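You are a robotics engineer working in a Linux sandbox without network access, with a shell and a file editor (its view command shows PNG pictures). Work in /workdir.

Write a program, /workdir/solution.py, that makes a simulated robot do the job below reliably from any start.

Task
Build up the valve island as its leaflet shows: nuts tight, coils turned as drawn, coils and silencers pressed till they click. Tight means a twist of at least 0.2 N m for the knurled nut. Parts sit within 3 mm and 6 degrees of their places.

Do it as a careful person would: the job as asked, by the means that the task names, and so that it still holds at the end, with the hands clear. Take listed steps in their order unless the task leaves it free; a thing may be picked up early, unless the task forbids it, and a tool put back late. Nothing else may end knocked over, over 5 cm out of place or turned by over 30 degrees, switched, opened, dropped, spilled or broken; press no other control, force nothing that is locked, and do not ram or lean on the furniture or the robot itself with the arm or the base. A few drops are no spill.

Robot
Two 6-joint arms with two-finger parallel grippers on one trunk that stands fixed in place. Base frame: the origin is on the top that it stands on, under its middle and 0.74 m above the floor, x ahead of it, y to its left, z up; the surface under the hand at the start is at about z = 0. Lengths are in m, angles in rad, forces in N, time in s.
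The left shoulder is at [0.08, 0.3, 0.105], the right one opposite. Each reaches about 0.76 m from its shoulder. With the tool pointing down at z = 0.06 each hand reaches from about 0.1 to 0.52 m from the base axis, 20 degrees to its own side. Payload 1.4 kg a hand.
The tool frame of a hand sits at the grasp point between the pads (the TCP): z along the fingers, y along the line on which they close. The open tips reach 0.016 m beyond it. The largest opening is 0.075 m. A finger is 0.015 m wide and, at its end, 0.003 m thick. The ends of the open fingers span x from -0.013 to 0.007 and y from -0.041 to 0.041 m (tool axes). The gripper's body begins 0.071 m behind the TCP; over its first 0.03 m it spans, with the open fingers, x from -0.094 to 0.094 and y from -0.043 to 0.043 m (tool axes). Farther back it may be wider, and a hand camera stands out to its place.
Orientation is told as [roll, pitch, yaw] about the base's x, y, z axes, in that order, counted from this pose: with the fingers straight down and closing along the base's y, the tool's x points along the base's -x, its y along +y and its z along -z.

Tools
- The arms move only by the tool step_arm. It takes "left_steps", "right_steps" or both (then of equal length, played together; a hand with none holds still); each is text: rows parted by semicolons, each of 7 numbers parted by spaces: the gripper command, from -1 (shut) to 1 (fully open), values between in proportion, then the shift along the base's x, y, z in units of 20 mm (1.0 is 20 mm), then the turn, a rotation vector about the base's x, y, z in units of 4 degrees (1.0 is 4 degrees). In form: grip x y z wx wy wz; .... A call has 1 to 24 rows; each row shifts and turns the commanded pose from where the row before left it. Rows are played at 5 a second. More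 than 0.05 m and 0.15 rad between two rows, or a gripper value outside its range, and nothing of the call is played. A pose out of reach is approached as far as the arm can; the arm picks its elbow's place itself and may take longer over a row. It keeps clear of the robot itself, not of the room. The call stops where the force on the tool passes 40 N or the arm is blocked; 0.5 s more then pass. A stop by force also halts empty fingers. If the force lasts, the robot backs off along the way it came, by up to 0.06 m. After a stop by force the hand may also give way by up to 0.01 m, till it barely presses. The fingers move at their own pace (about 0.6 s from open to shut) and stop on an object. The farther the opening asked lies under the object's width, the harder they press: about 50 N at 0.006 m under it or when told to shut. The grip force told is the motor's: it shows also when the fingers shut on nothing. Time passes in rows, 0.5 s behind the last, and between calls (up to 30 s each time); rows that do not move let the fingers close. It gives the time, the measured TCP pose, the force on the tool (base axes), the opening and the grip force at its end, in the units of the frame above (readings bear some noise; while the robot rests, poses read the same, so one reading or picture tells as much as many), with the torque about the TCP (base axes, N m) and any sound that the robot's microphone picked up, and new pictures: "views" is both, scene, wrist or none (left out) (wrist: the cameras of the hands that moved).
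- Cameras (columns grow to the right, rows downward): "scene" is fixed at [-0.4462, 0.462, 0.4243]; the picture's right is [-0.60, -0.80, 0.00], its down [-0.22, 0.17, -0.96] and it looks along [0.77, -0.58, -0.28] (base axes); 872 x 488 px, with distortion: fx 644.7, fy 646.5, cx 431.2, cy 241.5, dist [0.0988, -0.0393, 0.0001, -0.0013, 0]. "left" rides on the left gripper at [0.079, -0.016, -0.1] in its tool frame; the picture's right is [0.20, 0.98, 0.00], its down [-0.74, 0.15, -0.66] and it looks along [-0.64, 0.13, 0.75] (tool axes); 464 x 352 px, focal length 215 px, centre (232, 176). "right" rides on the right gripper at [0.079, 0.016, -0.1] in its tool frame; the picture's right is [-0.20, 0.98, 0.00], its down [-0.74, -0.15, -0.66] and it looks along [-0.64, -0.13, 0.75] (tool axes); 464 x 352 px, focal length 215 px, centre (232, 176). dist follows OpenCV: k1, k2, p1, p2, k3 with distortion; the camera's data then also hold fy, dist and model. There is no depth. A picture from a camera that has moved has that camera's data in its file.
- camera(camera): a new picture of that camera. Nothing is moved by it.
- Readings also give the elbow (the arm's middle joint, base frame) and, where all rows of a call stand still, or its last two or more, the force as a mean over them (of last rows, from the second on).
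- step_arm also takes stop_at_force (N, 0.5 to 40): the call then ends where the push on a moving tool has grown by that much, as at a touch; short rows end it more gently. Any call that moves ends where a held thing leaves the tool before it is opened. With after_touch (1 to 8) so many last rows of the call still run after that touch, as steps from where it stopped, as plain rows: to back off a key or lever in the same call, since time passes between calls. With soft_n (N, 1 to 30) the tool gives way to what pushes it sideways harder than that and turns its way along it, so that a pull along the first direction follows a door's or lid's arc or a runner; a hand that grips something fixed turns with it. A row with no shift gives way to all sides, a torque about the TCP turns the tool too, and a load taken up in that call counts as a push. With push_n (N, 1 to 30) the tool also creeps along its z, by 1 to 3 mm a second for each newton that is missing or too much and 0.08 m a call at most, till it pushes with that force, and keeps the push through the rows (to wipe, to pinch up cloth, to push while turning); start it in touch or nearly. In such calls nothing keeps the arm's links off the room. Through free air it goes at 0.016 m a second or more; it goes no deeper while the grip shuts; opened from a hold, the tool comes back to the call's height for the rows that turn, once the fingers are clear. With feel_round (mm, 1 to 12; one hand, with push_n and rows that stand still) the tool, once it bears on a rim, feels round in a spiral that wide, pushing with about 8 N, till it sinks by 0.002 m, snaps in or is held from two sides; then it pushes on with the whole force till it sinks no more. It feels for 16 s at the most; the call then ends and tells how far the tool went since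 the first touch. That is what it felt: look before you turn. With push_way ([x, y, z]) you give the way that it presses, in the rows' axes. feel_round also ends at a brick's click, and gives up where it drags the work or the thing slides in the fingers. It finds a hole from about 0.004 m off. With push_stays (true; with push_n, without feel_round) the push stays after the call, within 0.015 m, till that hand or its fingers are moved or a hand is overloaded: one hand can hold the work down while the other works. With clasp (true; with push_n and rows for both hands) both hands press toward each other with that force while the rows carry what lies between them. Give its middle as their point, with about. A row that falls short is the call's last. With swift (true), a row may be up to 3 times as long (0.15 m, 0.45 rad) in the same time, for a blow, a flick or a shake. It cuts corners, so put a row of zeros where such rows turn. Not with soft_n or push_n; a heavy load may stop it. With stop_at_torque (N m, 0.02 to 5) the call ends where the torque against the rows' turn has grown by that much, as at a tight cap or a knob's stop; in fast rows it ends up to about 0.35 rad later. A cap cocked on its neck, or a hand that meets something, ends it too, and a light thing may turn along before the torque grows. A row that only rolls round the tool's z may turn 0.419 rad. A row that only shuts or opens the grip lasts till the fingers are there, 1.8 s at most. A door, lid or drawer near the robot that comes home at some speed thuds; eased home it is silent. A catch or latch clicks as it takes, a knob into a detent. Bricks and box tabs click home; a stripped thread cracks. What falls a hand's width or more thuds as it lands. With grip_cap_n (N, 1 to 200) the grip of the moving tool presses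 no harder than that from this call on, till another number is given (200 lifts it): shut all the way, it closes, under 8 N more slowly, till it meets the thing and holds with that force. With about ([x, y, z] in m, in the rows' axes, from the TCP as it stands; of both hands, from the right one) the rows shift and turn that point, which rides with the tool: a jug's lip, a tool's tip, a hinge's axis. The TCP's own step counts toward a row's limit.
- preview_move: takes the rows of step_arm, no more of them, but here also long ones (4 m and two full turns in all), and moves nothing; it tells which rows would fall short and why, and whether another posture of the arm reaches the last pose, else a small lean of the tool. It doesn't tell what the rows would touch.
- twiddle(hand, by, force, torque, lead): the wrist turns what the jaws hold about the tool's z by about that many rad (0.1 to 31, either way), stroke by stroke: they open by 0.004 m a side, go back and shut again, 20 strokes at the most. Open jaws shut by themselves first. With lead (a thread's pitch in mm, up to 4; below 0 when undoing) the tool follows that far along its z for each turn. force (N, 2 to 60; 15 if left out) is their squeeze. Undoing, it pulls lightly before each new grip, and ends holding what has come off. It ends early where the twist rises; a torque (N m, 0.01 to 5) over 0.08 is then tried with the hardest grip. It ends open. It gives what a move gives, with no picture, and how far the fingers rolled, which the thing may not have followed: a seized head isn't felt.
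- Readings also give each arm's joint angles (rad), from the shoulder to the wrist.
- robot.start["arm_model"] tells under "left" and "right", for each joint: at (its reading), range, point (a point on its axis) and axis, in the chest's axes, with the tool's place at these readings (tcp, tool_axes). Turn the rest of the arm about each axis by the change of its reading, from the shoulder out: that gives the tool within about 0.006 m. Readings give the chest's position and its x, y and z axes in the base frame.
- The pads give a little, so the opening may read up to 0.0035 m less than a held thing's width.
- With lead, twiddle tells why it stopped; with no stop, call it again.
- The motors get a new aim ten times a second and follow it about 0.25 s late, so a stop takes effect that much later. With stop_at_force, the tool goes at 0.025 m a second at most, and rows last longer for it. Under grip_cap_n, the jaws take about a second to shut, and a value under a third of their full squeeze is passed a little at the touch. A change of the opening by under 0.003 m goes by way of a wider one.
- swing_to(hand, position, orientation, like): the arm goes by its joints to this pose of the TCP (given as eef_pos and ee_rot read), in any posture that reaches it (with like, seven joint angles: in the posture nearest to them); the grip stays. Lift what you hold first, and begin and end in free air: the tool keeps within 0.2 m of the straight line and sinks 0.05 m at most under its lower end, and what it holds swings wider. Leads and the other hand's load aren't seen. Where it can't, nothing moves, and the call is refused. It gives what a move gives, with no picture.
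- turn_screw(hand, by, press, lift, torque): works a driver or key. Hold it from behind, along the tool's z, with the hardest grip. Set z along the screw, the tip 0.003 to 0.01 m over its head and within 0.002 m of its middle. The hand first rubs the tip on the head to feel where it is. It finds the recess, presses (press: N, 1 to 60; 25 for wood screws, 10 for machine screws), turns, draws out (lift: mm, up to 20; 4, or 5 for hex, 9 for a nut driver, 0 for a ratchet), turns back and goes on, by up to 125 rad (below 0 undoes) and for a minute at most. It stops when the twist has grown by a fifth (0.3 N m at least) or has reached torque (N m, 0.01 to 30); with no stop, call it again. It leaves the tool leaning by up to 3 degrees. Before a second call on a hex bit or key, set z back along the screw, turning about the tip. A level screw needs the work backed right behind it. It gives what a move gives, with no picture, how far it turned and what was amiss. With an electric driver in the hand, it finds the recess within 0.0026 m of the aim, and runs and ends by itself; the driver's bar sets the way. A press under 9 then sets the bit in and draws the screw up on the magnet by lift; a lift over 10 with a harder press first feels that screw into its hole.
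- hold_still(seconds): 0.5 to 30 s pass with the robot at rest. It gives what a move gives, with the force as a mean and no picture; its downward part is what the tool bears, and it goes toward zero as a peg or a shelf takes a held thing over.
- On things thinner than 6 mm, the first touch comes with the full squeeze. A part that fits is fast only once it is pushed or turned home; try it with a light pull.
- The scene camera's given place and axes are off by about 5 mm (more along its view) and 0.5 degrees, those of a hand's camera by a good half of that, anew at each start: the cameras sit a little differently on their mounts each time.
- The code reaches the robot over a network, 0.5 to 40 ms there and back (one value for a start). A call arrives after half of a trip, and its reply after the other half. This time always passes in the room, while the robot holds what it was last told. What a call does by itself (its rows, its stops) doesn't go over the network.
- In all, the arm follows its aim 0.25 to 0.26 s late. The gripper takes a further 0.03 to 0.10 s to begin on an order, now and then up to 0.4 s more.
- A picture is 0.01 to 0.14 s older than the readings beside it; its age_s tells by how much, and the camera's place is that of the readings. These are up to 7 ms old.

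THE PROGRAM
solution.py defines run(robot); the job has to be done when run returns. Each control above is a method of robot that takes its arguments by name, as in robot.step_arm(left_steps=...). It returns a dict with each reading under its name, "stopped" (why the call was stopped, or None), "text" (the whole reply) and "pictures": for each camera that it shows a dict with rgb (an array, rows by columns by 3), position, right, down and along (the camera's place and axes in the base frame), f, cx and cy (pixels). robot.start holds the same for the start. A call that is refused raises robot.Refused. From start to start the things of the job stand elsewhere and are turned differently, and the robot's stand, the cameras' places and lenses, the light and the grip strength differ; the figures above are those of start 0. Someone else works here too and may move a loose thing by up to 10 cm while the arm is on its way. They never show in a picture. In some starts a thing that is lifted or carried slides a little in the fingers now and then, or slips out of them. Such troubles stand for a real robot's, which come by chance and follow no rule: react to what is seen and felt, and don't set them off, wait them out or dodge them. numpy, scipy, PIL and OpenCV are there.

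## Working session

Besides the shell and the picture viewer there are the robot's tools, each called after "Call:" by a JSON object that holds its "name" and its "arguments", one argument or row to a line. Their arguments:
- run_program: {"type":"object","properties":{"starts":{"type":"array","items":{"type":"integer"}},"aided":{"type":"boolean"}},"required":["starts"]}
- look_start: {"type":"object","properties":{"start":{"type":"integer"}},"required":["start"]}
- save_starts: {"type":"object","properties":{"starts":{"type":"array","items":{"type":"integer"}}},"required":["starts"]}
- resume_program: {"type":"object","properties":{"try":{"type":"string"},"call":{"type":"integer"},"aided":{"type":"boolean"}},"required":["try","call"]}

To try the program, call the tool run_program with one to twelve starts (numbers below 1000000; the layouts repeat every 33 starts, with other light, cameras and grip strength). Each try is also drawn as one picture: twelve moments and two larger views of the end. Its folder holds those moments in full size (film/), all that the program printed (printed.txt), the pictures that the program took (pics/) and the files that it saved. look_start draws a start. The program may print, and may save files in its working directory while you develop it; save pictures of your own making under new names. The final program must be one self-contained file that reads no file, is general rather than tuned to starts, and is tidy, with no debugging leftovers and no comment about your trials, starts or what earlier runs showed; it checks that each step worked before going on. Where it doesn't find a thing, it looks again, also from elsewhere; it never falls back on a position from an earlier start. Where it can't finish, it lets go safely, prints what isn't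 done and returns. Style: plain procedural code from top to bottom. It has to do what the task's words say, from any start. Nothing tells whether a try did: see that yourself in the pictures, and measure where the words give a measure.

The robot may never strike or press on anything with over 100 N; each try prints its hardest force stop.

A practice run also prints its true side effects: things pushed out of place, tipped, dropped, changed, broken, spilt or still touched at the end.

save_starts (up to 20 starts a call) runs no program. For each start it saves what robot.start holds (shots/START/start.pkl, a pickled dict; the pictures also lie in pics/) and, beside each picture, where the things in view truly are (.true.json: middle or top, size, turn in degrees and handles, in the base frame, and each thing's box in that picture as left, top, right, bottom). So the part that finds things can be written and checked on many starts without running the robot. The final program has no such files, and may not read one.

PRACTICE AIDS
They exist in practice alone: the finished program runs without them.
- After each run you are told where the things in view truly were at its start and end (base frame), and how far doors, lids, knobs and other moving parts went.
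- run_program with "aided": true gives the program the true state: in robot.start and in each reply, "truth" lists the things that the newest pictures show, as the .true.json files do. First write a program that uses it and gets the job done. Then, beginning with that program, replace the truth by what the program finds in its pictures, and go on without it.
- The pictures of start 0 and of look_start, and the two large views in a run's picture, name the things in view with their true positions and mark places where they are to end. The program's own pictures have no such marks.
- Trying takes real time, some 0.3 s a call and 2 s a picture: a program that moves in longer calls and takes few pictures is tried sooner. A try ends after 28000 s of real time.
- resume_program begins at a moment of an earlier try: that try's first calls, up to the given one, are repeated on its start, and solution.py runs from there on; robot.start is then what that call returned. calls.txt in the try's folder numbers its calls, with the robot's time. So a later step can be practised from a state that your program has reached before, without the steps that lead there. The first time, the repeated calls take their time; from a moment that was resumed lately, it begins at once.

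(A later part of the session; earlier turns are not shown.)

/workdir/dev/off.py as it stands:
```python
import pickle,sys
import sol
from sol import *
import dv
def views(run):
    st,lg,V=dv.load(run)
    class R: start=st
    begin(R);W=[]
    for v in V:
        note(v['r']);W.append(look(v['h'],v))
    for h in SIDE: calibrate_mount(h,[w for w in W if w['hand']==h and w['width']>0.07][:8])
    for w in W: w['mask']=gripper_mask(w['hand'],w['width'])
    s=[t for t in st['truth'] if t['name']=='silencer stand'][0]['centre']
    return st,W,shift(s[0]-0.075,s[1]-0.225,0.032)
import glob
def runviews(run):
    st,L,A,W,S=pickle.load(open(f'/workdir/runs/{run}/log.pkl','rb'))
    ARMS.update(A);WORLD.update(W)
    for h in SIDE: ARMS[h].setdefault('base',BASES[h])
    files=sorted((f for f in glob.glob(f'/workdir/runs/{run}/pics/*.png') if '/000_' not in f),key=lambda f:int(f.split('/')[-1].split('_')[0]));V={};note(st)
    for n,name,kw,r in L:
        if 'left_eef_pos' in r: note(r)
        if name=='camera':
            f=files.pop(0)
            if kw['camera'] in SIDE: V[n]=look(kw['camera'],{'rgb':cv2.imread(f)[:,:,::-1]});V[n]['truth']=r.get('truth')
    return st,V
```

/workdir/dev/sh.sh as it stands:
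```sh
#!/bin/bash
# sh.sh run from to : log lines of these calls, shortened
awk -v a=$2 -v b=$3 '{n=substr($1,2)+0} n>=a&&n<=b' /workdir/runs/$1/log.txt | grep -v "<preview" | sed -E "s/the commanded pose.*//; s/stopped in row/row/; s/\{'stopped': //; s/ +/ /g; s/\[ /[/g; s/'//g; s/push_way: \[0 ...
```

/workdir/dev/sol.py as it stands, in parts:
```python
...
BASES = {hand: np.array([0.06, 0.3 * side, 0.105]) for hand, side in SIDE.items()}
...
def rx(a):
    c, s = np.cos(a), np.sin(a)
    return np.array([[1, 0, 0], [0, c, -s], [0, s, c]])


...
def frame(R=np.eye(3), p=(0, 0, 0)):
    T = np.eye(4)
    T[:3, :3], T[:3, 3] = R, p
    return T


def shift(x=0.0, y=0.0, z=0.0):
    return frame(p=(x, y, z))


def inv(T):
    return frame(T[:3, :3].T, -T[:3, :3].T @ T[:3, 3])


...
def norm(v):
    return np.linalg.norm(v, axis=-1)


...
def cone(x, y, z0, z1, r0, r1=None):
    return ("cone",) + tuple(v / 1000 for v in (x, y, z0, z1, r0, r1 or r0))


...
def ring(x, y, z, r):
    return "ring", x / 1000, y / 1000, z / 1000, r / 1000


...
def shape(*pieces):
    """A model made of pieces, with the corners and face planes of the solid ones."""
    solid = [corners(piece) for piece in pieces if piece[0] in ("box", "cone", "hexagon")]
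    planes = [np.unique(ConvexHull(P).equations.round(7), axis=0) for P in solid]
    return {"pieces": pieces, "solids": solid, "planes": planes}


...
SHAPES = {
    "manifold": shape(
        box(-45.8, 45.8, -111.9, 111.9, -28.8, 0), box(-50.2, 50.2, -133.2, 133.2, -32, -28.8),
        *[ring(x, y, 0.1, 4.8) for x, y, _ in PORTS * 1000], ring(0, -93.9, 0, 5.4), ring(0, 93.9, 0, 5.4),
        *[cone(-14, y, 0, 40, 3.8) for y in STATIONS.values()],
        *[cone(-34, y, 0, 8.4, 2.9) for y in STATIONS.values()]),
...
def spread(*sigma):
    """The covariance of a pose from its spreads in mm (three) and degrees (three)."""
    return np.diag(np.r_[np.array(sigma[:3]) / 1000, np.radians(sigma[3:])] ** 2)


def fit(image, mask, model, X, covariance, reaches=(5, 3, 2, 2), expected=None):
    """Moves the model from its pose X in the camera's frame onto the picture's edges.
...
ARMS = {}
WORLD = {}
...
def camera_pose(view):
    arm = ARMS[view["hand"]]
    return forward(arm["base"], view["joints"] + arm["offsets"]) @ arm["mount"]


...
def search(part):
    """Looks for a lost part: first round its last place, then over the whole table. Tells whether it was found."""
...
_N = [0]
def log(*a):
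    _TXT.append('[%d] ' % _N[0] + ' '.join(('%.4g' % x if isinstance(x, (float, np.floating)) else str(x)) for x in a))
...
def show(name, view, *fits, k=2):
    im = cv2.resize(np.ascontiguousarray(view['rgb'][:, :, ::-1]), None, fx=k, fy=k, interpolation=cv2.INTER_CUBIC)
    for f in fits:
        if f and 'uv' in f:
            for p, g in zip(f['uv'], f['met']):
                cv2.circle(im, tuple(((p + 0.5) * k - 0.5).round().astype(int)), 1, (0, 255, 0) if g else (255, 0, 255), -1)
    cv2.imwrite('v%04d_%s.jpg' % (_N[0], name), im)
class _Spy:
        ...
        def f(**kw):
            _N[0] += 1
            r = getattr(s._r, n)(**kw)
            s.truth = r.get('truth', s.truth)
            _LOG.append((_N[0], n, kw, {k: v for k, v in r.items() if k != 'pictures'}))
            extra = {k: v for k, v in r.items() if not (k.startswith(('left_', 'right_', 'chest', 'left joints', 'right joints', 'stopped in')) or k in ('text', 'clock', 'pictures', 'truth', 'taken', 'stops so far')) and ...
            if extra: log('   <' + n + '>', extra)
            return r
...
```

View /tmp/m.png

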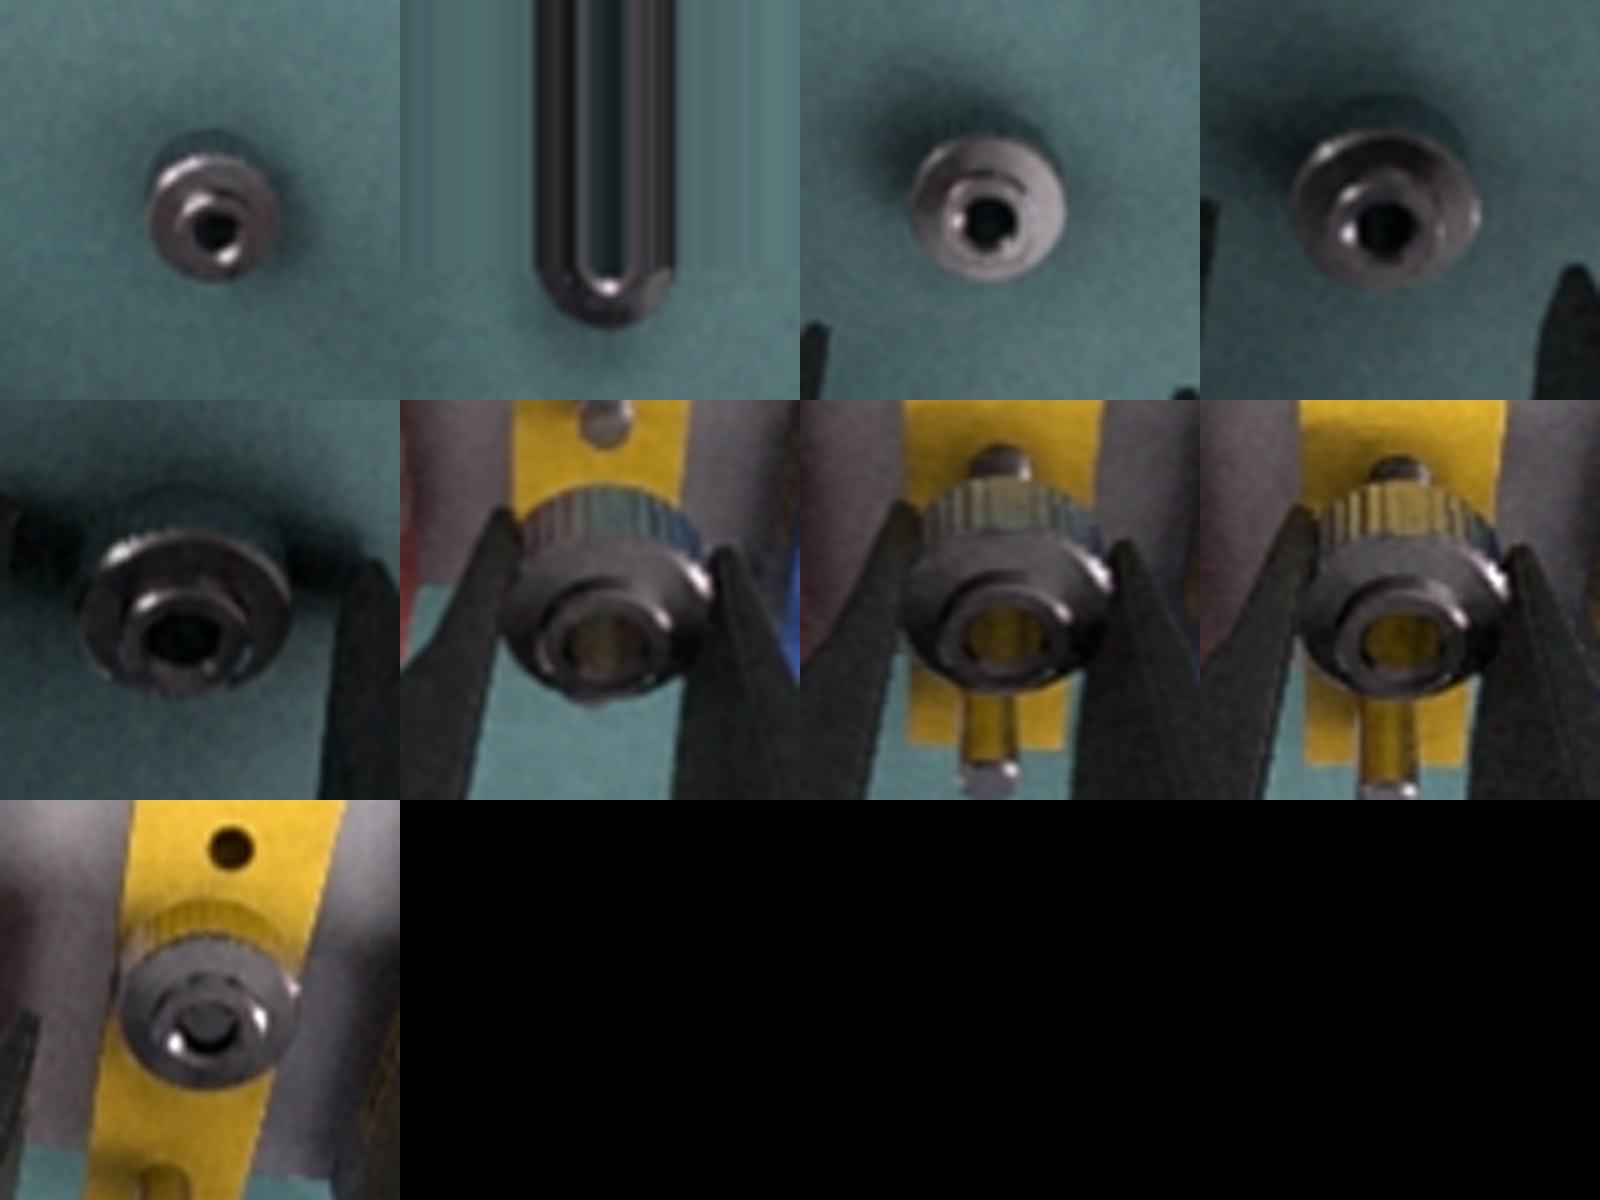

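```bash
cd /workdir/dev && cat > t18.py <<'E'
import off
from off import *
st,V=runviews('018_start8')
data=[]
for n in (367,373,375,377,382,384,386,394):
    v=V[n];f=[t for t in v['truth'] if 'nut' in t['name'] and t['tilt']>20][0]
    data.append((v,shift(*f['centre'])@frame(rx(np.pi))@shift(z=-0.008)))
res=[]
for r in (7,7.5,8,8.5,9):
  for h in (4,5,6,7):
    for hole in (4.15,4.6):
        m=shape(cone(0,0,0,h,r),cone(0,0,h,15.8,13.05),ring(0,0,16,4.15),ring(0,0,0,hole))
        s=[max(fit(v['image'],v['mask'],m,inv(camera_pose(v))@shift(x,y)@T,spread(4,4,2,1,1,.1),(4,3,2,2))['score'] for x,y in((0,0),(.002,0),(-.002,0),(0,.002),(0,-.002))) for v,T in data]
        res.append((np.mean(s),r,h,hole,np.round(s,2)))
for x in sorted(res,key=lambda x:-x[0])[:8]: print(x)
print([x for x in res if x[1:4]==(9,5,4.15)])
E
python3 t18.py
```

```text
(np.float64(0.7517542266852444), 7.5, 4, 4.15, array([0.71, 0.81, 0.8 , 0.7 , 0.69, 0.76, 0.77, 0.77]))
(np.float64(0.7429501143244195), 7.5, 4, 4.6, array([0.7 , 0.8 , 0.77, 0.66, 0.73, 0.75, 0.75, 0.79]))
(np.float64(0.7377819779362194), 7, 5, 4.15, array([0.76, 0.77, 0.76, 0.74, 0.68, 0.69, 0.74, 0.77]))
(np.float64(0.7370197727897461), 7, 4, 4.6, array([0.75, 0.79, 0.68, 0.64, 0.73, 0.74, 0.78, 0.8 ]))
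(np.float64(0.7353322876932998), 7, 4, 4.15, array([0.78, 0.75, 0.75, 0.67, 0.7 , 0.7 , 0.74, 0.78]))
(np.float64(0.731718286951976), 7.5, 5, 4.15, array([0.66, 0.78, 0.75, 0.65, 0.72, 0.71, 0.78, 0.8 ]))
(np.float64(0.7289066175791625), 7.5, 5, 4.6, array([0.66, 0.83, 0.71, 0.65, 0.71, 0.73, 0.79, 0.76]))
(np.float64(0.7267695968310185), 7, 5, 4.6, array([0.73, 0.8 , 0.72, 0.72, 0.68, 0.7 , 0.75, 0.73]))
[(np.float64(0.6089561950380072), 9, 5, 4.15, array([0.61, 0.61, 0.58, 0.6 , 0.59, 0.65, 0.59, 0.64]))]
```

```bash
cd /workdir && for r in runs/01[4-8]_*; do grep -H -A12 "SLIPPED" $r/log.txt | grep -E "SLIPPED|FOUND" | cut -c6-130; done; cat dev/t11.py; cat dev/exp10.py | head -40
```

```text
014_start2/log.txt:[885]   SLIPPED [291.94 190.13  98.68]
014_start2/log.txt-[890] FOUND yellow silencer [293.79 108.5    8.35] tilt 94.87 3.982 0.8077
014_start7/log.txt:[123]   SLIPPED [199.09 392.52 125.16]
014_start7/log.txt-[128] FOUND blue valve [162.96 479.    14.17] tilt 89.81 5.413 0.9728
018_start15/log.txt:[109]   SLIPPED [179.14  81.17  93.36]
018_start15/log.txt-[116] FOUND blue valve [181.84  78.91  25.78] tilt 0.0326 11.63 0.9774
018_start15/log.txt:[168]   SLIPPED [420.36 240.8   84.1 ]
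018_start15/log.txt-[173] FOUND yellow valve [418.06 252.51  22.21] tilt 0.4003 11.47 0.9833
018_start15/log.txt:[553]   SLIPPED [ 404.93 -376.66   87.93]
018_start15/log.txt-[558] FOUND grey coil [ 410.65 -357.32   13.62] tilt 90.18 5.978 0.8929
018_start8/log.txt:[329]   SLIPPED [252.41 -31.8   91.27]
018_start8/log.txt-[338] FOUND grey nut [243.76 -40.96   7.18] tilt 0.0318 3.382 0.9219
018_start8/log.txt:[364]   SLIPPED [164.67   6.6   84.16]
018_start8/log.txt-[369] FOUND grey nut [139.77  49.62   7.43] tilt 0.005245 1.525 0.7534
018_start8/log.txt:[744]   SLIPPED [248.75 -90.91  56.86]
018_start8/log.txt-[751] FOUND grey nut [254.85 -94.5    7.51] tilt 0.0218 2.745 0.84
from t8 import *
import time,sys
def dry():
    WORLD['failed']=[]
    for step in leaflet_steps():
        out=[]
        for k in range(5):
            t0=time.time();m=next_move([p for p in WORLD['parts'] if alike(p,step) and p['state']=='loose'],step['seat'])
            if m is None: out.append('NONE');break
            out.append('%s c%.1f w%.0f lean%.0f %s t%.1f'%(m['hand'][0],m['cost'],m['width']*1e3,np.degrees(np.arcsin(-(m['start']@m['grasp'])[2,0])),(place_of(m['part'])[:2]*1e3).round(),time.time()-t0))
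            m['part']['pose']=m['goal']
            if m['last']:
                m['part'].update(state='placed',seat=step['seat'],pose=WORLD['manifold']@step['seat'])
                if step['kind']=='nut': b=best_stroke(m['part']);out.append('stroke %s %.1f lean %.0f'%(b[0],b[2]-b[3],np.degrees(tilt_of(b[1]))) if b else 'NOSTROKE')
                break
        print('  ',step['kind'],' | '.join(out))
if __name__=='__main__':
  for run in sys.argv[1:]:
    st,V=runviews(run);WORLD['views']=list(V.values());print(run)
    for v in V.values(): v['fresh']=True
    WORLD["parts"] = [{"kind": step["kind"], "colour": step["colour"], "state": "lost", "pose": None} for step in leaflet_steps() + [{"kind": "stand", "colour": "grey"}]]
    find_leaflet();map_table();take_stock(WORLD['views'],False);dry()

def run(robot):
    import pickle
    A,W=pickle.loads(pickle.load(open('/workdir/runs/014_start1/log.pkl','rb'))[4][441])
    ARMS.update(A);WORLD.update(W);WORLD['robot']=robot;WORLD['views']=[]
    note(robot.start);h='left';arm=ARMS[h];arm['aim']=arm['read'];arm['grip']=0
    P=arm['read']@inv(PINCH)
    def yaw(): return [t['yaw'] for t in robot.truth if t['name']=='knurled nut' and abs(t['centre'][1]-.13)<.01]
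    T0=hand_pose(h);c=shift(*(T0@inv(PINCH))[:3,3])
    at=lambda a:as_read(h,c@frame(rz(a))@inv(c)@T0)
    play(h,[at(a) for a in np.linspace(0,-2.6,20)[1:]])
    grip(h,0.036);grip(h,0,grip_cap_n=200)
    for a in np.arange(-2.6,-3.55,-0.05):
        play(h,[at(a)]);log('CW',a,yaw(),arm['torque'][2])
    grip(h,0.036);play(h,[at(a) for a in np.linspace(-3.5,-2,12)]);grip(h,0)
    for a in np.arange(-2,-2.5,-0.05):
        play(h,[at(a)]);log('CW2',a,yaw(),arm['torque'][2])
    grip(h,0.036);play(h,[at(-2.5)]);grip(h,0)
    for a in np.arange(-2.5,-2.2,0.02):
        play(h,[at(a)]);log('CCW',a,yaw(),arm['torque'][2])
```

```bash
cd /workdir && grep -n "strokes" runs/018_start15/log.txt; W=200 dev/sh.sh 018_start15 312 400 | grep -E "play" | cut -c1-150 | awk 'NR<14 || NR>56'; grep -B3 -A3 "SLID" runs/018_start9/log.txt | grep -E "held|SLID" | head -20;  grep -B3 -A3 "SLID" runs/018_start7/log.txt | grep -E "held|SLID" | head -20
```

```text
284:[253]   strokes right 2.46 -0.8395 0.06045 0
346:[301]   strokes right 2.46 -0.8395 0.06045 0
421:[355]   strokes right 2.338 -0.9619 0.03814 0
480:[402]   strokes right 2.338 -0.9619 0.03814 0
553:[455]   strokes right 2.185 -1.115 -0.01474 0
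624:[511]   strokes right 2.185 -1.115 -0.01474 0
[312] play right 24 {stop_at_torque: 0.2} lag [-1.1 0.7 -0.5 -0.5 0.3 0.4] F [0.4 1.9 0.6] T [0.08 0.02 0.08] w 0.0248 27.3
[313] play right 1 {} lag [-0.6 0.8 -0.7 -0.5 0.1 0.4] F [1.4 1. 0.6] T [0.01 0.01 0. ] w 0.036 0
[314] play right 24 {stop_at_torque: 0.6} lag [0.3 0. -0.7 0.1 -0.2 -0.4] F [1.3 1.3 0.6] T [-0.01 0.04 -0.03] w 0.036 0
[315] play right 1 {grip_cap_n: 30} lag [-0.4 -1.3 -0.9 -0.1 -0.2 -0.2] F [2.3 2.4 0.2] T [-0.14 0.09 -0.06] w 0.0252 27.7
[316] play right 24 {stop_at_torque: 0.2} lag [-0.1 -3.2 -1.1 0.1 0.4 79.4] F [0. -0.1 -0.6] T [-0.08 -0.04 -0.06] w 0.0252 27.7
[317] play right 1 {} lag [0.4 -0.2 0.1 0.1 -0. 0. ] F [-1.5 -0.1 0.2] T [-0.01 -0.02 -0.03] w 0.036 0.1
[318] play right 3 {} lag [0.2 -0.1 -0.9 -0.1 0. 0.8] F [0.8 2. 1. ] T [-0.02 -0.01 0.04] w 0.036 0
[319] play right 1 {grip_cap_n: 45} lag [0.1 0. -0.9 -0.1 0.1 0.6] F [-1.2 0.6 -0.1] T [-0.17 -0.01 0.02] w 0.0248 50
[320] play right 9 {} lag [0.9 -0.5 -0.8 0.4 0.4 3.8] F [-1. 2.2 0.3] T [0.02 -0.2 0.47] w 0.0248 49.9
[321] play right 1 {} lag [1.6 -0.1 -0.2 0. -0. 1. ] F [0.7 1.4 0.3] T [0.01 0.01 0.02] w 0.036 0.1
[322] play right 1 {grip_cap_n: 200} lag [1.6 -0.1 -0.2 0. -0. 1. ] F [1.2 2.1 -0.8] T [-0.01 0.02 0.04] w 0.036 0.1
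[323] play right 2 {} lag [1.6 -0.9 0.2 0.2 -0.1 0.2] F [-1.4 -2. -0.7] T [0.02 0.01 -0.02] w 0.036 0
[324] play right 4 {} lag [1.2 -1.9 -1.2 0.1 0. 0.4] F [-1.2 -1.2 -2. ] T [0. -0.03 -0.01] w 0.036 0.2
[380] play right 24 {stop_at_torque: 0.2} lag [-0.1 0.1 -4.2 0.1 -0.3 0.7] F [2.5 1.5 2. ] T [-0.1 0.21 0.07] w 0.0252 28.2
[381] play right 1 {} lag [0.1 0.2 -4.3 0.1 -0.5 0.7] F [0. -0.7 0.2] T [0.01 -0.02 0.01] w 0.036 0
[382] play right 24 {stop_at_torque: 0.6} lag [2.3 0.8 -4.4 0.1 0.5 0.2] F [-0.2 0.4 0.2] T [-0.02 0. -0.02] w 0.036 0.1
[383] play right 1 {stop_at_torque: 0.6} lag [1.7 1. -4.8 0.2 0.4 0.3] F [1.2 1.2 0.3] T [-0.01 0.03 -0.02] w 0.036 0.1
[384] play right 1 {grip_cap_n: 30} lag [1.8 -0.9 -4.9 -0.5 0.4 0.7] F [2.9 2. 0.1] T [-0.15 0.23 -0.04] w 0.0252 27.4
[385] play right 24 {stop_at_torque: 0.2} lag [0. 0.1 -5.2 0.2 -0.1 0.7] F [1.7 1.8 1. ] T [-0.04 0.1 0.06] w 0.0252 27.5
[386] play right 1 {} lag [-0.5 -0.6 -5.1 0.1 -0.1 0.4] F [0.4 0.6 -0.8] T [-0.05 -0.04 0.02] w 0.036 0
[387] play right 24 {stop_at_torque: 0.6} lag [1.9 -0.3 -4.5 -0. 0.4 0.1] F [2.3 1.9 0.3] T [-0.03 0.07 -0.02] w 0.036 0
[388] play right 1 {grip_cap_n: 30} lag [1.8 -1.1 -4.6 -0.2 0.4 0.4] F [3.2 1.6 1.3] T [-0.16 0.21 -0.02] w 0.0252 28.2
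[389] play right 24 {stop_at_torque: 0.2} lag [-0.4 -0.1 -5.5 -0. -0.1 0.8] F [-0.4 -0.1 -0.7] T [0.05 -0.12 -0.01] w 0.0252 29.3
[390] play right 1 {} lag [-0.4 0. -4.8 -0.2 0.2 0.5] F [-0.8 -0.2 -1.4] T [0. -0.03 0.03] w 0.036 0
[391] play right 24 {stop_at_torque: 0.6} lag [2.1 1.3 -4.5 0.1 0.5 0.3] F [1.2 1.9 0.3] T [-0.01 -0.03 -0.05] w 0.036 0.2
[392] play right 1 {stop_at_torque: 0.6} lag [2.9 0.8 -4.8 0.3 0.4 0.1] F [1.5 1.6 0.3] T [0.03 -0.02 -0.06] w 0.036 0.1
[393] play right 1 {grip_cap_n: 30} lag [3.2 -0.7 -5.1 -0.4 0.4 0.7] F [-0.4 -1.3 0.8] T [0.16 -0.06 0.01] w 0.0248 27.2
[394] play right 24 {stop_at_torque: 0.2} lag [0.6 0. -5.7 0.1 -0.3 0.5] F [2.6 0.6 1.3] T [0.06 -0.06 0.04] w 0.0248 26.9
[395] play right 1 {} lag [-0.3 -0.7 -5.3 -0. -0.1 0.7] F [-0.6 -0.6 -1.2] T [-0.01 -0.05 -0.01] w 0.036 0
[396] play right 24 {stop_at_torque: 0.6} lag [14.6 -3.4 -4.8 -1.6 -3.5 -3.8] F [-0.1 0.3 0. ] T [0.07 0. -0.01] w 0.036 0.1
[397] play right 1 {grip_cap_n: 200} lag [-0.2 -0.1 0. 0. 0.1 0.3] F [-0.2 -0.2 1.3] T [0.09 0.01 -0.08] w 0.036 0.1
[398] play right 16 {} lag [0.3 -1.3 -1.6 0.2 0.7 1.2] F [0.7 1.8 0.4] T [-0.04 0.01 0.03] w 0.036 0.1
[399] play right 3 {} lag [-0.1 -1.7 -1. 0.2 0.7 1. ] F [-0.9 0.4 -1.9] T [0.01 -0.01 0. ] w 0.036 0.1
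[354]   SLID
[354]   held [ 1.6  0.  -1.6 -0.   4.5 -0. ] 0.9545 63
[594]   held [ 1.1  0.3 -0.2  0.   3.4 -0. ] 0.8923 58
[596]   SLID
[596]   held [ 0.6 -0.1 -0.6 -0.   1.4  0. ] 0.8939 59
[188]   SLID
[188]   held [ 0.1 -0.1  1.1  0.1  3.4 -0. ] 0.9206 58
[296]   SLID
[296]   held [-4.2  0.3  4.6 -0.  -0.2  0. ] 0.8485 56
[384]   SLID
[384]   held [-4.6 -0.1  7.7  0.   5.6 -0. ] 0.913 63
[600]   SLID
[600]   held [ 1.7 -0.1 -2.1  0.1  4.6 -0. ] 0.8393 47
```

```bash
cd /workdir && cat > dev/t19.py <<'E'
import re,sys,glob
for f in sys.argv[1:]:
    print(f);cur=None
    for l in open(f+'/log.txt'):
        if 'strokes' in l:
            if cur: print(' '.join(cur))
            cur=[l.split()[0],l.split()[2]]
        elif cur is not None and re.search(r'play \w+ 2\d \{.stop_at_torque',l):
            z=re.search(r'lag \[([^\]]*)\]',l).group(1).split();cur.append(z[2]+('' if '0.2' in l.split('lag')[0] else '|'))
    print(' '.join(cur or []))
E
python3 dev/t19.py runs/018_start15 runs/018_start9 runs/018_start7 runs/014_start0 runs/014_start3; W=200 dev/sh.sh 018_start15 356 372 | grep -E "play|OFF" | cut -c1-150
```

```text
runs/018_start15
[253] right -1.3 -0.2| -1.4 -1.7| -2.5 -3.8| -3.7 -2.| -3. -4.4| -4.5 -5.2| -5.3 -5.9| -5.8 -5.9| -5.9 -7.|
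[301] right 0.6 0.1| -0.5 -0.7| -1.1
[355] right -1.5 -0.9| -2. -3.| -3.3 -3.| -3.8 -3.5| -4.2 -4.4| -5.2 -4.5| -5.5 -4.5| -5.7 -4.8|
[402] right -1.1 -0.9| -1.8 -2.3| -2.5 -1.4| -1.8
[455] right -1.4 -1.2| -2. -2.2| -2.2 -2.2| -2.8 -3.| -3. -2.8| -3.3 -5.4| -5.8 -4.7| -5.3 -5.1| -5.7 -5.| -5.4 -6.|
[511] right -0.7 -1.2| -1.
runs/018_start9
[365] left -0.8 -1.4| -0.5 -0.9| -0.6 -0.7| 0.5 0.4| 0.1 -0.6| 1. 0.| 1. 0.4| 0.5 0.6| 0.8 0.6| 0.9 1.| 1.6 1.7| 2.1 -0.5 -0.1 -0.8 -0. -0.2 0.4
[603] right -0.8 -0.5| -0.3 0.1| -0.5 -0.3| -0.4 0.5| 0. 0.9| 0.5 0.3| 0.3 1.3| 0.7 1.7| 1.2 1.6| 1.3 1.6| 2.4 2.5| 3.1
[786] right -1.3 -0.2| -0.5 1.2| 0.4 0.| -0.4 0.1| -0.4 0.5| 0.2 0.3| -0.5 0.6| -0. 0.8| 0.4 1.7| 1.4 2.1| 1.6 1.3| 2.1
runs/018_start7
[197] left -0.6 -0.6| -0.4 -0.3| -0.6 -0.6| -0.7 -0.9| -0.8 -0.9| -0.7 -0.8| -1. -1.4| -0.8 -0.7| -0.9 -1.9| -1.9 -2.1| -2.3 -2.1| -2.3
[307] left 0.2 -0.3| -0.2 -0.9| -0.7 -1.| -0.7 -0.9| -0.8 -0.7| -0.9 -1.| -1.3 -2.1| -1.7 -2.| -1.9 -2.4| -2.2 -2.5| -2.8 -3.3| -3.
[393] left -0.5 -1.3| -1.3 -1.5| -1.5 -1.3| -1.3 -1.8| -2. -2.2| -2.1 -2.6| -2.5 -2.6| -2.4 -3.1| -3.3 -2.8| -2.7 -3.2| -3.6 -2.7| -3.6
runs/014_start0
[329] right -0.1 0.1| -0.5 -0.1| -0.2 -1.| -0.6 -0.6| -1.3 -1.1| -1.8 -1.3| -1.6 -1.1| -1.7 -1.4| -2.3 -2.2| -2.3 -1.4| -1.8 -2.2| -3.
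[436] right -0.8 -1.| -1.3 -1.1| -1.4 -1.5| -1.4 -1.3| -1.6 -1.7| -2.3 -2.4| -2.1 -1.9| -2.3 -2.7| -3. -2.6| -3.5 -3.5| -3.3 -3.4| -3.9
[521] right -0.9 -0.3| -0.9 -0.1| -0.6 -0.7| -1.1 -0.8| -1.2 -0.9| -1.3 -0.8| -0.9 -1.1| -0.9 -0.9| -1.2 -1.3| -1.7 -1.3| -1.6 -1.5| -2.
runs/014_start3
[326] left 0.3 0.| -0.1 0.6| 0.6 1.3| 0.7 0.7| 0.2 0.5| 0.4 1.| 0.6 0.4| 0.4 0.3| 0.8 0.9| 0.8 1.3| 1.1 0.9| 0.2
[478] left -1.2 -1.3| -1.2 -1.| -0.8 -0.7| -0.7 -0.3| -1.1 -1.4| -1. -1.1| -1.3 -0.3| -1. -0.7| -1.3 -0.5| -0.8 -1.2| -1.7 -1.8| -1.1
[593] left -0.4 0.1| 0. -0.5| -0.3 -0.1| 0.2 -0.7| 0.2 0.7| 0. -0.1| 0.1 0.1| 0. 1.1| 0.5 0.7| 0.9 -0.4| 0.4 0.7| 0.3
[356] play right 6 {} lag [1.5 -1. 0.2 0.2 -0. -0.5] F [-0.9 -0.9 -1.3] T [0.01 -0.02 0.01] w 0.0448 0
[357] play right 2 {} lag [2. -0.4 2.5 -0.1 -0. -0. ] F [-0.5 -0.3 1.9] T [-0.01 0.04 -0.03] w 0.0448 0.1
[358] OFF SEAT nut [0.1 -0.1 6.9 -0. 0.3 -0. ] 0.8529 87
[359] play right 4 {stop_at_force: 25} lag [-0.9 0.3 -0.7 -0. 0.4 0.3] F [0.2 -0.2 1.2] T [-0.01 0.01 0.01] w 0.036 0
[360] play right 17 {stop_at_torque: 0.6} lag [1.5 0.3 -0.5 -0.1 0.3 0.1] F [2.1 2.1 1.2] T [0. 0.03 -0.06] w 0.036 0.1
[361] play right 1 {grip_cap_n: 30} lag [1.4 -0.9 -0.7 -0.2 0.4 0.3] F [-1.1 -0.6 -0.7] T [0.08 -0.06 -0.04] w 0.0248 27.9
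[362] play right 24 {stop_at_torque: 0.2} lag [0.3 0.1 -1.5 -0. 0.1 0.5] F [1.4 1.4 -0.1] T [-0.04 -0.13 0.02] w 0.0248 27.6
[363] play right 1 {} lag [0.6 0.1 -1.2 -0.2 0. 0.3] F [-0.3 -0.2 -1.4] T [0.02 -0.02 0. ] w 0.036 0
[364] play right 24 {stop_at_torque: 0.6} lag [2.6 1.1 -0.9 -0.1 0.4 0.1] F [1.8 1.7 -0.1] T [0.01 0.01 -0.02] w 0.036 0.1
[365] play right 1 {grip_cap_n: 30} lag [2.3 -0.8 -1.2 -0.2 0.4 0.4] F [-1. -1.9 0. ] T [0.16 -0.14 0.01] w 0.0248 28.7
[366] play right 24 {stop_at_torque: 0.2} lag [0.2 0.2 -2. 0.2 -0.2 0.4] F [3.6 2.2 2.2] T [-0.12 0.1 0.06] w 0.0248 27.3
[367] play right 1 {} lag [0.7 0.2 -2.1 0.1 -0.3 0.4] F [0.7 -0.5 -0.6] T [-0.04 -0.01 0. ] w 0.036 0.1
[368] play right 24 {stop_at_torque: 0.6} lag [1.7 1.3 -3. 0.2 0.5 0.3] F [2.5 2.8 1.2] T [-0.01 0.01 -0.07] w 0.036 0
[369] play right 1 {grip_cap_n: 30} lag [1.5 -0.7 -3.1 -0.5 0.4 0.3] F [2.3 2.2 0.7] T [-0.16 0.19 -0.01] w 0.0252 28.5
[370] play right 24 {stop_at_torque: 0.2} lag [0.4 -0.1 -3.3 0.2 -0.3 0.8] F [4.2 4.2 0.8] T [-0.24 0.18 0.02] w 0.0252 28.1
[371] play right 1 {} lag [0.5 0.1 -3.7 0.2 -0.4 0.8] F [-0.1 0.1 -0.6] T [-0.01 0. 0.01] w 0.036 0.1
[372] play right 24 {stop_at_torque: 0.6} lag [1.1 0.4 -3. 0.2 0.2 -0.2] F [1.9 1.1 1. ] T [0.01 0. -0.03] w 0.036 0.1
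```

```bash
cd /workdir && W=170 dev/sh.sh 018_start7 284 312 | grep -v " play "; W=170 dev/sh.sh 018_start7 372 396 | grep -v " play "; cat > dev/t20.py <<'E'
import cv2,numpy as np,sys
x0,y0,w=map(int,sys.argv[1:4])
ims=[cv2.putText(cv2.resize(cv2.imread(f)[y0:y0+w,x0:x0+w],(400,400),interpolation=cv2.INTER_CUBIC),f[-16:],(5,15),0,.5,(0,255,255)) for f in sys.argv[4:]]
while len(ims)%4: ims.append(ims[0]*0)
cv2.imwrite('/tmp/m.png',np.vstack([np.hstack(ims[i:i+4]) for i in range(0,len(ims),4)]))
E
python3 dev/t20.py 380 220 180 runs/018_start7/v029[2-8]_island.jpg runs/018_start7/v038[0-6]_island.jpg
```

```text
[284] again nut [4.5 0.4 0.3 0. -0. -0. ] dz 0.2363 score 0.6747 seen 1
[286] again nut [2.4 -0.4 -0.2 -0.1 0. 0. ] dz 0.03734 score 0.6837 seen 1
[288] again nut [-0.2 0.2 0.6 0.1 -0. -0. ] dz 0.604 score 0.6161 seen 1
[290] again nut [-0.2 0.1 -0.1 0. 0. -0. ] dz 0.4896 score 0.6696 seen 1
[296] SLID
[296] held [-4.2 0.3 4.6 -0. -0.2 0. ] 0.8485 56
[296] island [-1.1 -0.1 -0.1 -0. -0.1 0.1] 0.7955 879
[298] held [-0.1 -0.1 0. -0. -0.1 0. ] 0.8485 56
[298] island [-0.6 -0.9 -0.1 -0.2 0. -0.1] 0.7765 893
[298] error [-1.4 0.6 20.4 -0.2 -0.4 -0. ] lag [0.4 -0. -0.2 0.2 0.1 0.1]
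[300] held [-0.1 0. 0.1 -0. -0.2 -0. ] 0.8939 59
[300] island [-0.5 -0.7 0.1 -0.1 0.1 -0.2] 0.7677 879
[300] error [-1.2 0.3 14.9 0. -0.3 -0. ] lag [0.8 -0.1 -0.2 0.2 0.1 0.2]
[302] held [-0. 0. 0.1 -0. 0.2 -0. ] 0.8788 58
[302] island [-0.3 -0.6 0. 0.1 -0.2 -0.2] 0.7728 898
[302] error [-0.4 0.1 13.8 -0.2 0.3 -0. ] lag [0.9 -0.2 0.2 0.1 0.2 0.3]
[303] lowered 0.3417 
[304] pushed -1.558 [2.9 -0.4 5.5]
[307] strokes left 1.267 -2.033 -0.03326 0
[310] island [-0.3 0.4 -0.1 -0.4 -0. 0. ] 0.8041 895
[310] OFF SEAT nut [0. 0. 7.1 -0.2 0. -0. ] 0.84 84
[372] again nut [3.8 2.8 -0.2 -0. -0. -0. ] dz 0.262 score 0.75 seen 1
[374] again nut [3.7 0.3 -0. 0. 0. 0. ] dz 0.255 score 0.7835 seen 1
[376] again nut [0.1 -0.1 0. -0. -0. -0. ] dz 0.2609 score 0.6429 seen 1
[378] again nut [0.3 0. -0.1 0. 0. 0. ] dz 0.1376 score 0.7143 seen 1
[384] SLID
[384] held [-4.6 -0.1 7.7 0. 5.6 -0. ] 0.913 63
[384] island [0.1 -0.1 0.7 -0.5 -0.4 -0.1] 0.8394 962
[386] held [-0.1 0. 0.1 -0. 0.1 0. ] 0.9565 66
[386] island [0.5 0.2 0.5 -0.5 -0.2 0. ] 0.7875 930
[386] error [-0.6 -0.1 21. -0. 0.1 -0. ] lag [0.1 -0.1 -0.3 0. -0.1 0. ]
[388] held [-0. -0. 0.1 0. 0. 0. ] 0.9143 64
[388] island [0.7 -0. 0.5 -0.5 -0.2 0. ] 0.7756 933
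[388] error [-0.6 0.1 15.6 -0. 0.1 -0. ] lag [0.2 -0.2 -0.5 0. -0.1 0.1]
[389] lowered 0.9911 
[390] pushed 0.89 [0.2 -2.1 4.1]
[393] strokes left 1.04 -2.26 0.03975 0
[396] island [0. -0.2 0.6 -0.4 0. 0.1] 0.8115 917
[396] OFF SEAT nut [-0.1 0.1 7.3 -0.2 -0.2 0. ] 0.8627 88
```

View /tmp/m.png

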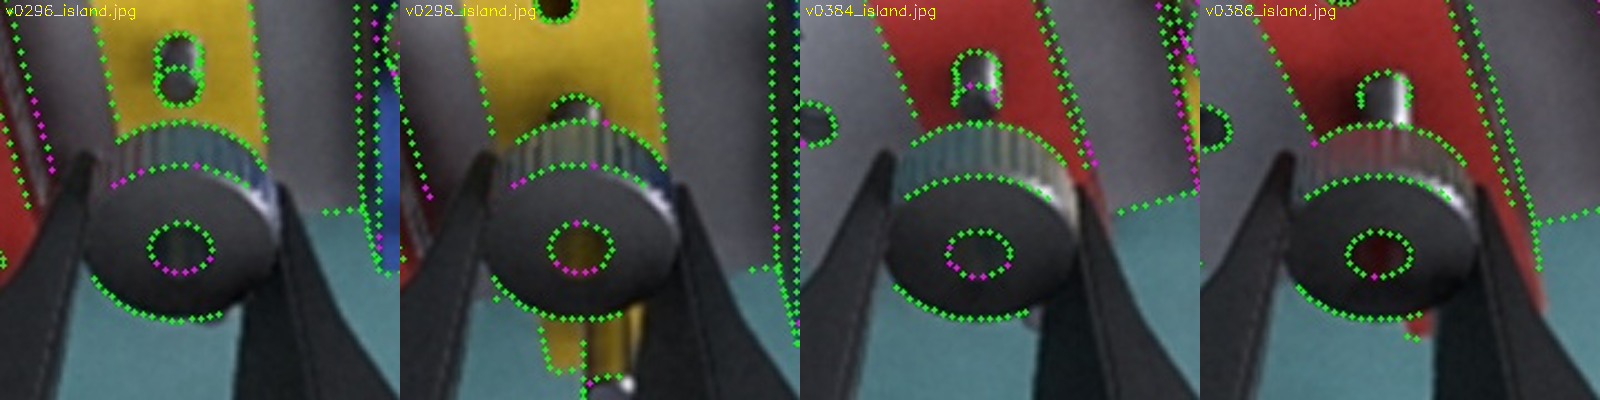

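```bash
cd /workdir && W=170 dev/sh.sh 018_start7 280 296 | grep -E " play |MOVE"; W=170 dev/sh.sh 018_start7 368 384 | grep -E " play |MOVE"; cd dev; cat > t18.py <<'E'
import off
from off import *
st,V=runviews('018_start7')
print({h:(np.degrees(a['offsets']),(a['base']-BASES[h])*1e3) for h,a in ARMS.items()},WORLD['manifold'][:3,3]*1e3)
for n in (284,286,288,290,296,298,372,374,376,378,384,386):
    v=V[n];C=camera_pose(v);H=C@inv(ARMS[v['hand']]['mount'])
    t=min((t for t in v['truth'] if 'nut' in t['name']),key=lambda t:norm(t['centre']-H[:3,3]))
    T=shift(*t['centre'])@shift(z=-0.008)
    f=max((fit(v['image'],v['mask'],SHAPES['nut'],inv(C)@shift(x,y,z)@T,spread(8,8,8,.5,.5,.1),(5,3,2,2)) for x in (-.004,0,.004) for y in (-.004,0,.004) for z in (-.004,0,.004)),key=lambda f:f['score'])
    print(n,'hand',H[:3,3]*1e3,'truth',T[:3,3]*1e3,t['tilt'],'seen',(C@f['pose'])[:3,3]*1e3,round(f['score'],2),'in hand',(inv(H)@C@f['pose'])[:3,3]*1e3)
    if n in(286,290,374,378): sol._N[0]=n;show('x',v,f)
E
python3 t18.py; python3 t20.py 330 170 280 v0*_x.jpg; rm v0*_x.jpg
```

```text
[280] MOVE nut left cost 2.293 last True from [183.92 -97.84 7.83] to [228.53 231.1 60.02] w 0.044 lean 0.01408
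[281] play right 20 {} lag [1. 0.3 -0.6 -0.3 -0.1 0.2] F [1.1 0.3 -0.7] T [0. -0.03 -0.05] w 0.0749 0.1
[282] play left 24 {} lag [-0.7 0.1 1.7 0.1 -0. 0.1] F [-3.2 2.6 -1. ] T [0. -0.02 0.02] w 0.0436 0
[283] play left 6 {} lag [-0.6 0.7 0.3 0.1 0.1 -0.1] F [-1.1 4.9 -1.4] T [-0.02 -0.02 -0.02] w 0.0436 0
[285] play left 6 {stop_at_force: 18} lag [-0.6 -0.1 1.1 0.1 0. 0.2] F [-1.4 -0.2 0.3] T [0.06 0.01 0.01] w 0.0436 0.1
[287] play left 4 {stop_at_force: 18} lag [-0.9 -0.8 2.8 0.1 0.3 0.2] F [0.7 -2.3 5.7] T [-0.1 -0.03 0.03] w 0.0436 0.1
[289] play left 1 {stop_at_force: 18} lag [-0.6 -0.8 1.9 0. 0.7 0.1] F [1.2 -2.5 7.8] T [-0.12 -0.03 0.03] w 0.0436 0
[291] play left 1 {grip_cap_n: 200} lag [-1. -3.3 1.8 -0.9 0.6 0.2] F [0.9 0.9 5.8] T [0.02 0.09 0. ] w 0.0248 51
[292] play left 4 {} lag [0.8 -0. -3. 0.3 -0.2 -0. ] F [0.1 0.7 -1.2] T [0.01 0.03 -0.03] w 0.0248 50.8
[293] play left 3 {} lag [0.6 -0.9 -0.6 0.2 -0.2 -0.1] F [-1.2 1.8 -2.2] T [-0.01 -0.03 -0.03] w 0.0248 50.7
[294] play left 24 {} lag [0.2 0.1 -0.3 -0.2 0.2 0.1] F [1.3 -0.9 -0.4] T [0.02 -0.01 0. ] w 0.0248 50.9
[295] play left 2 {} lag [0.9 -0.1 -0. -0.4 0. 0.2] F [2.3 -1.5 0.6] T [0.01 0. -0.01] w 0.0248 51.3
[368] play left 1 {} lag [-0.3 -0.5 -0.1 -0. -0.1 0.4] F [0.6 0.1 0.8] T [-0.02 -0.03 -0.01] w 0.0356 0.1
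[369] play left 2 {} lag [-0.6 -0.4 0.2 -0. -0.1 0.4] F [-1.1 0.5 -1.4] T [-0.01 -0.01 -0.01] w 0.0356 0.1
[369] MOVE nut left cost 2.368 last True from [240.72 -145.65 8.36] to [228.29 181.1 60.02] w 0.044 lean 0.02829
[370] play left 24 {} lag [-0.1 1.4 0.2 -0.2 0.3 -0.1] F [-3. 3.5 -2.1] T [0.02 0.02 0.01] w 0.0436 0
[371] play left 6 {} lag [0.3 1.4 0.6 -0.3 0.1 0.2] F [-0.6 1.9 -0.1] T [0.01 -0.01 -0.02] w 0.0436 0
[373] play left 6 {stop_at_force: 18} lag [-0.5 0.4 0.6 -0.3 0.1 0.2] F [-0.3 -1.6 1.3] T [-0.02 0.01 0.01] w 0.0436 0
[375] play left 4 {stop_at_force: 18} lag [-0.8 0.8 2.6 -0.2 0.6 0.2] F [1.5 -2.1 5.7] T [-0.1 -0.1 0.02] w 0.0436 0.2
[377] play left 1 {stop_at_force: 18} lag [-0.2 0.7 2.5 0.3 0.5 -0.2] F [-2.4 5.5 3.7] T [-0.07 -0.1 0.02] w 0.0436 0.1
[379] play left 1 {grip_cap_n: 200} lag [-1.7 -1.9 2.5 -0.3 0.5 -0.2] F [-1.8 3.2 4.3] T [-0.09 -0.06 -0.02] w 0.0248 51
[380] play left 4 {} lag [0.7 -0.5 -1. 0.2 -0.2 0. ] F [-1.7 3. -0.7] T [-0.04 0.02 0. ] w 0.0248 51
[381] play left 3 {} lag [0.2 -0.8 -0.5 0.2 -0.3 -0.1] F [-3.9 5.7 -1.7] T [-0.02 -0.02 0.01] w 0.0248 50.7
[382] play left 24 {} lag [-0.3 -0.8 -1. 0.1 0.2 0.2] F [0.7 -1.3 -0.1] T [-0.01 0.01 -0.01] w 0.0248 51
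[383] play left 6 {} lag [-0.2 -0.5 -1.5 -0. 0.2 0.1] F [0.8 -2.4 1.5] T [0. 0.02 0.01] w 0.0248 51.5
{'left': (array([ 0.4077, -0.5729,  0.3498, -0.4306, -0.6054, -2.8678]), array([ 1.0197, -0.9365, -1.5101])), 'right': (array([ 0.3744,  0.4989,  0.0245, -4.0889, -1.521 ,  0.973 ]), array([-18.8057,   0.8662,   1.8016]))} [242.5343 231.0283  32.0171]
284 hand [181.2419 -98.1057  84.752 ] truth [183. -97.   0.] 0 seen [186.3881 -96.7168   3.7051] 0.8 in hand [  5.4381  -0.4897 -81.0382]
286 hand [185.6009 -96.9473  45.8717] truth [183. -97.   0.] 0 seen [188.2142 -97.0085   3.2411] 0.83 in hand [  2.4564  -1.0672 -42.6266]
288 hand [187.9573 -97.1384  22.3076] truth [183. -97.   0.] 0 seen [185.6377 -98.0755   6.3926] 0.85 in hand [ -2.4144  -0.0797 -15.9283]
290 hand [187.9678 -97.0386  22.0175] truth [183. -97.   0.] 0 seen [185.5906 -97.9354   6.0151] 0.84 in hand [ -2.343   -0.0209 -16.0325]
296 hand [227.1994 231.5425 121.4993] truth [223. 231. 106.] 1 seen [225.5119 232.4416 104.8091] 0.83 in hand [ -1.6743   0.3671 -16.7118]
298 hand [228.3018 230.9114  97.1177] truth [224. 231.  82.] 1 seen [226.3395 231.7331  80.6361] 0.9 in hand [ -1.9276   0.1987 -16.505 ]
372 hand [ 232.8857 -131.7918   85.5406] truth [ 238. -142.    0.] 0 seen [ 240.9444 -141.9751    2.6705] 0.8 in hand [ -0.2417 -12.5511 -82.9368]
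374 hand [ 239.6639 -142.447    45.3542] truth [ 238. -142.    0.] 0 seen [ 244.0556 -139.0917    1.2166] 0.79 in hand [  5.6094  -0.0455 -44.1272]
376 hand [ 241.8034 -139.8164   22.3622] truth [ 238. -142.    0.] 0 seen [ 240.7542 -142.987     6.8342] 0.91 in hand [ -2.6926  -1.6855 -15.5622]
378 hand [ 242.423  -139.5183   22.2736] truth [ 238. -142.    0.] 0 seen [ 241.1979 -142.5067    6.3121] 0.93 in hand [ -2.7221  -1.5625 -15.9796]
384 hand [225.6298 182.1391 120.6536] truth [221. 182. 105.] 1 seen [223.7768 183.432  104.5696] 0.74 in hand [ -2.075    0.1951 -16.1077]
386 hand [230.6701 180.1901  96.3217] truth [226. 180.  80.] 5 seen [228.0848 181.5803  81.7649] 0.96 in hand [ -4.2967   0.0213 -14.2146]
```

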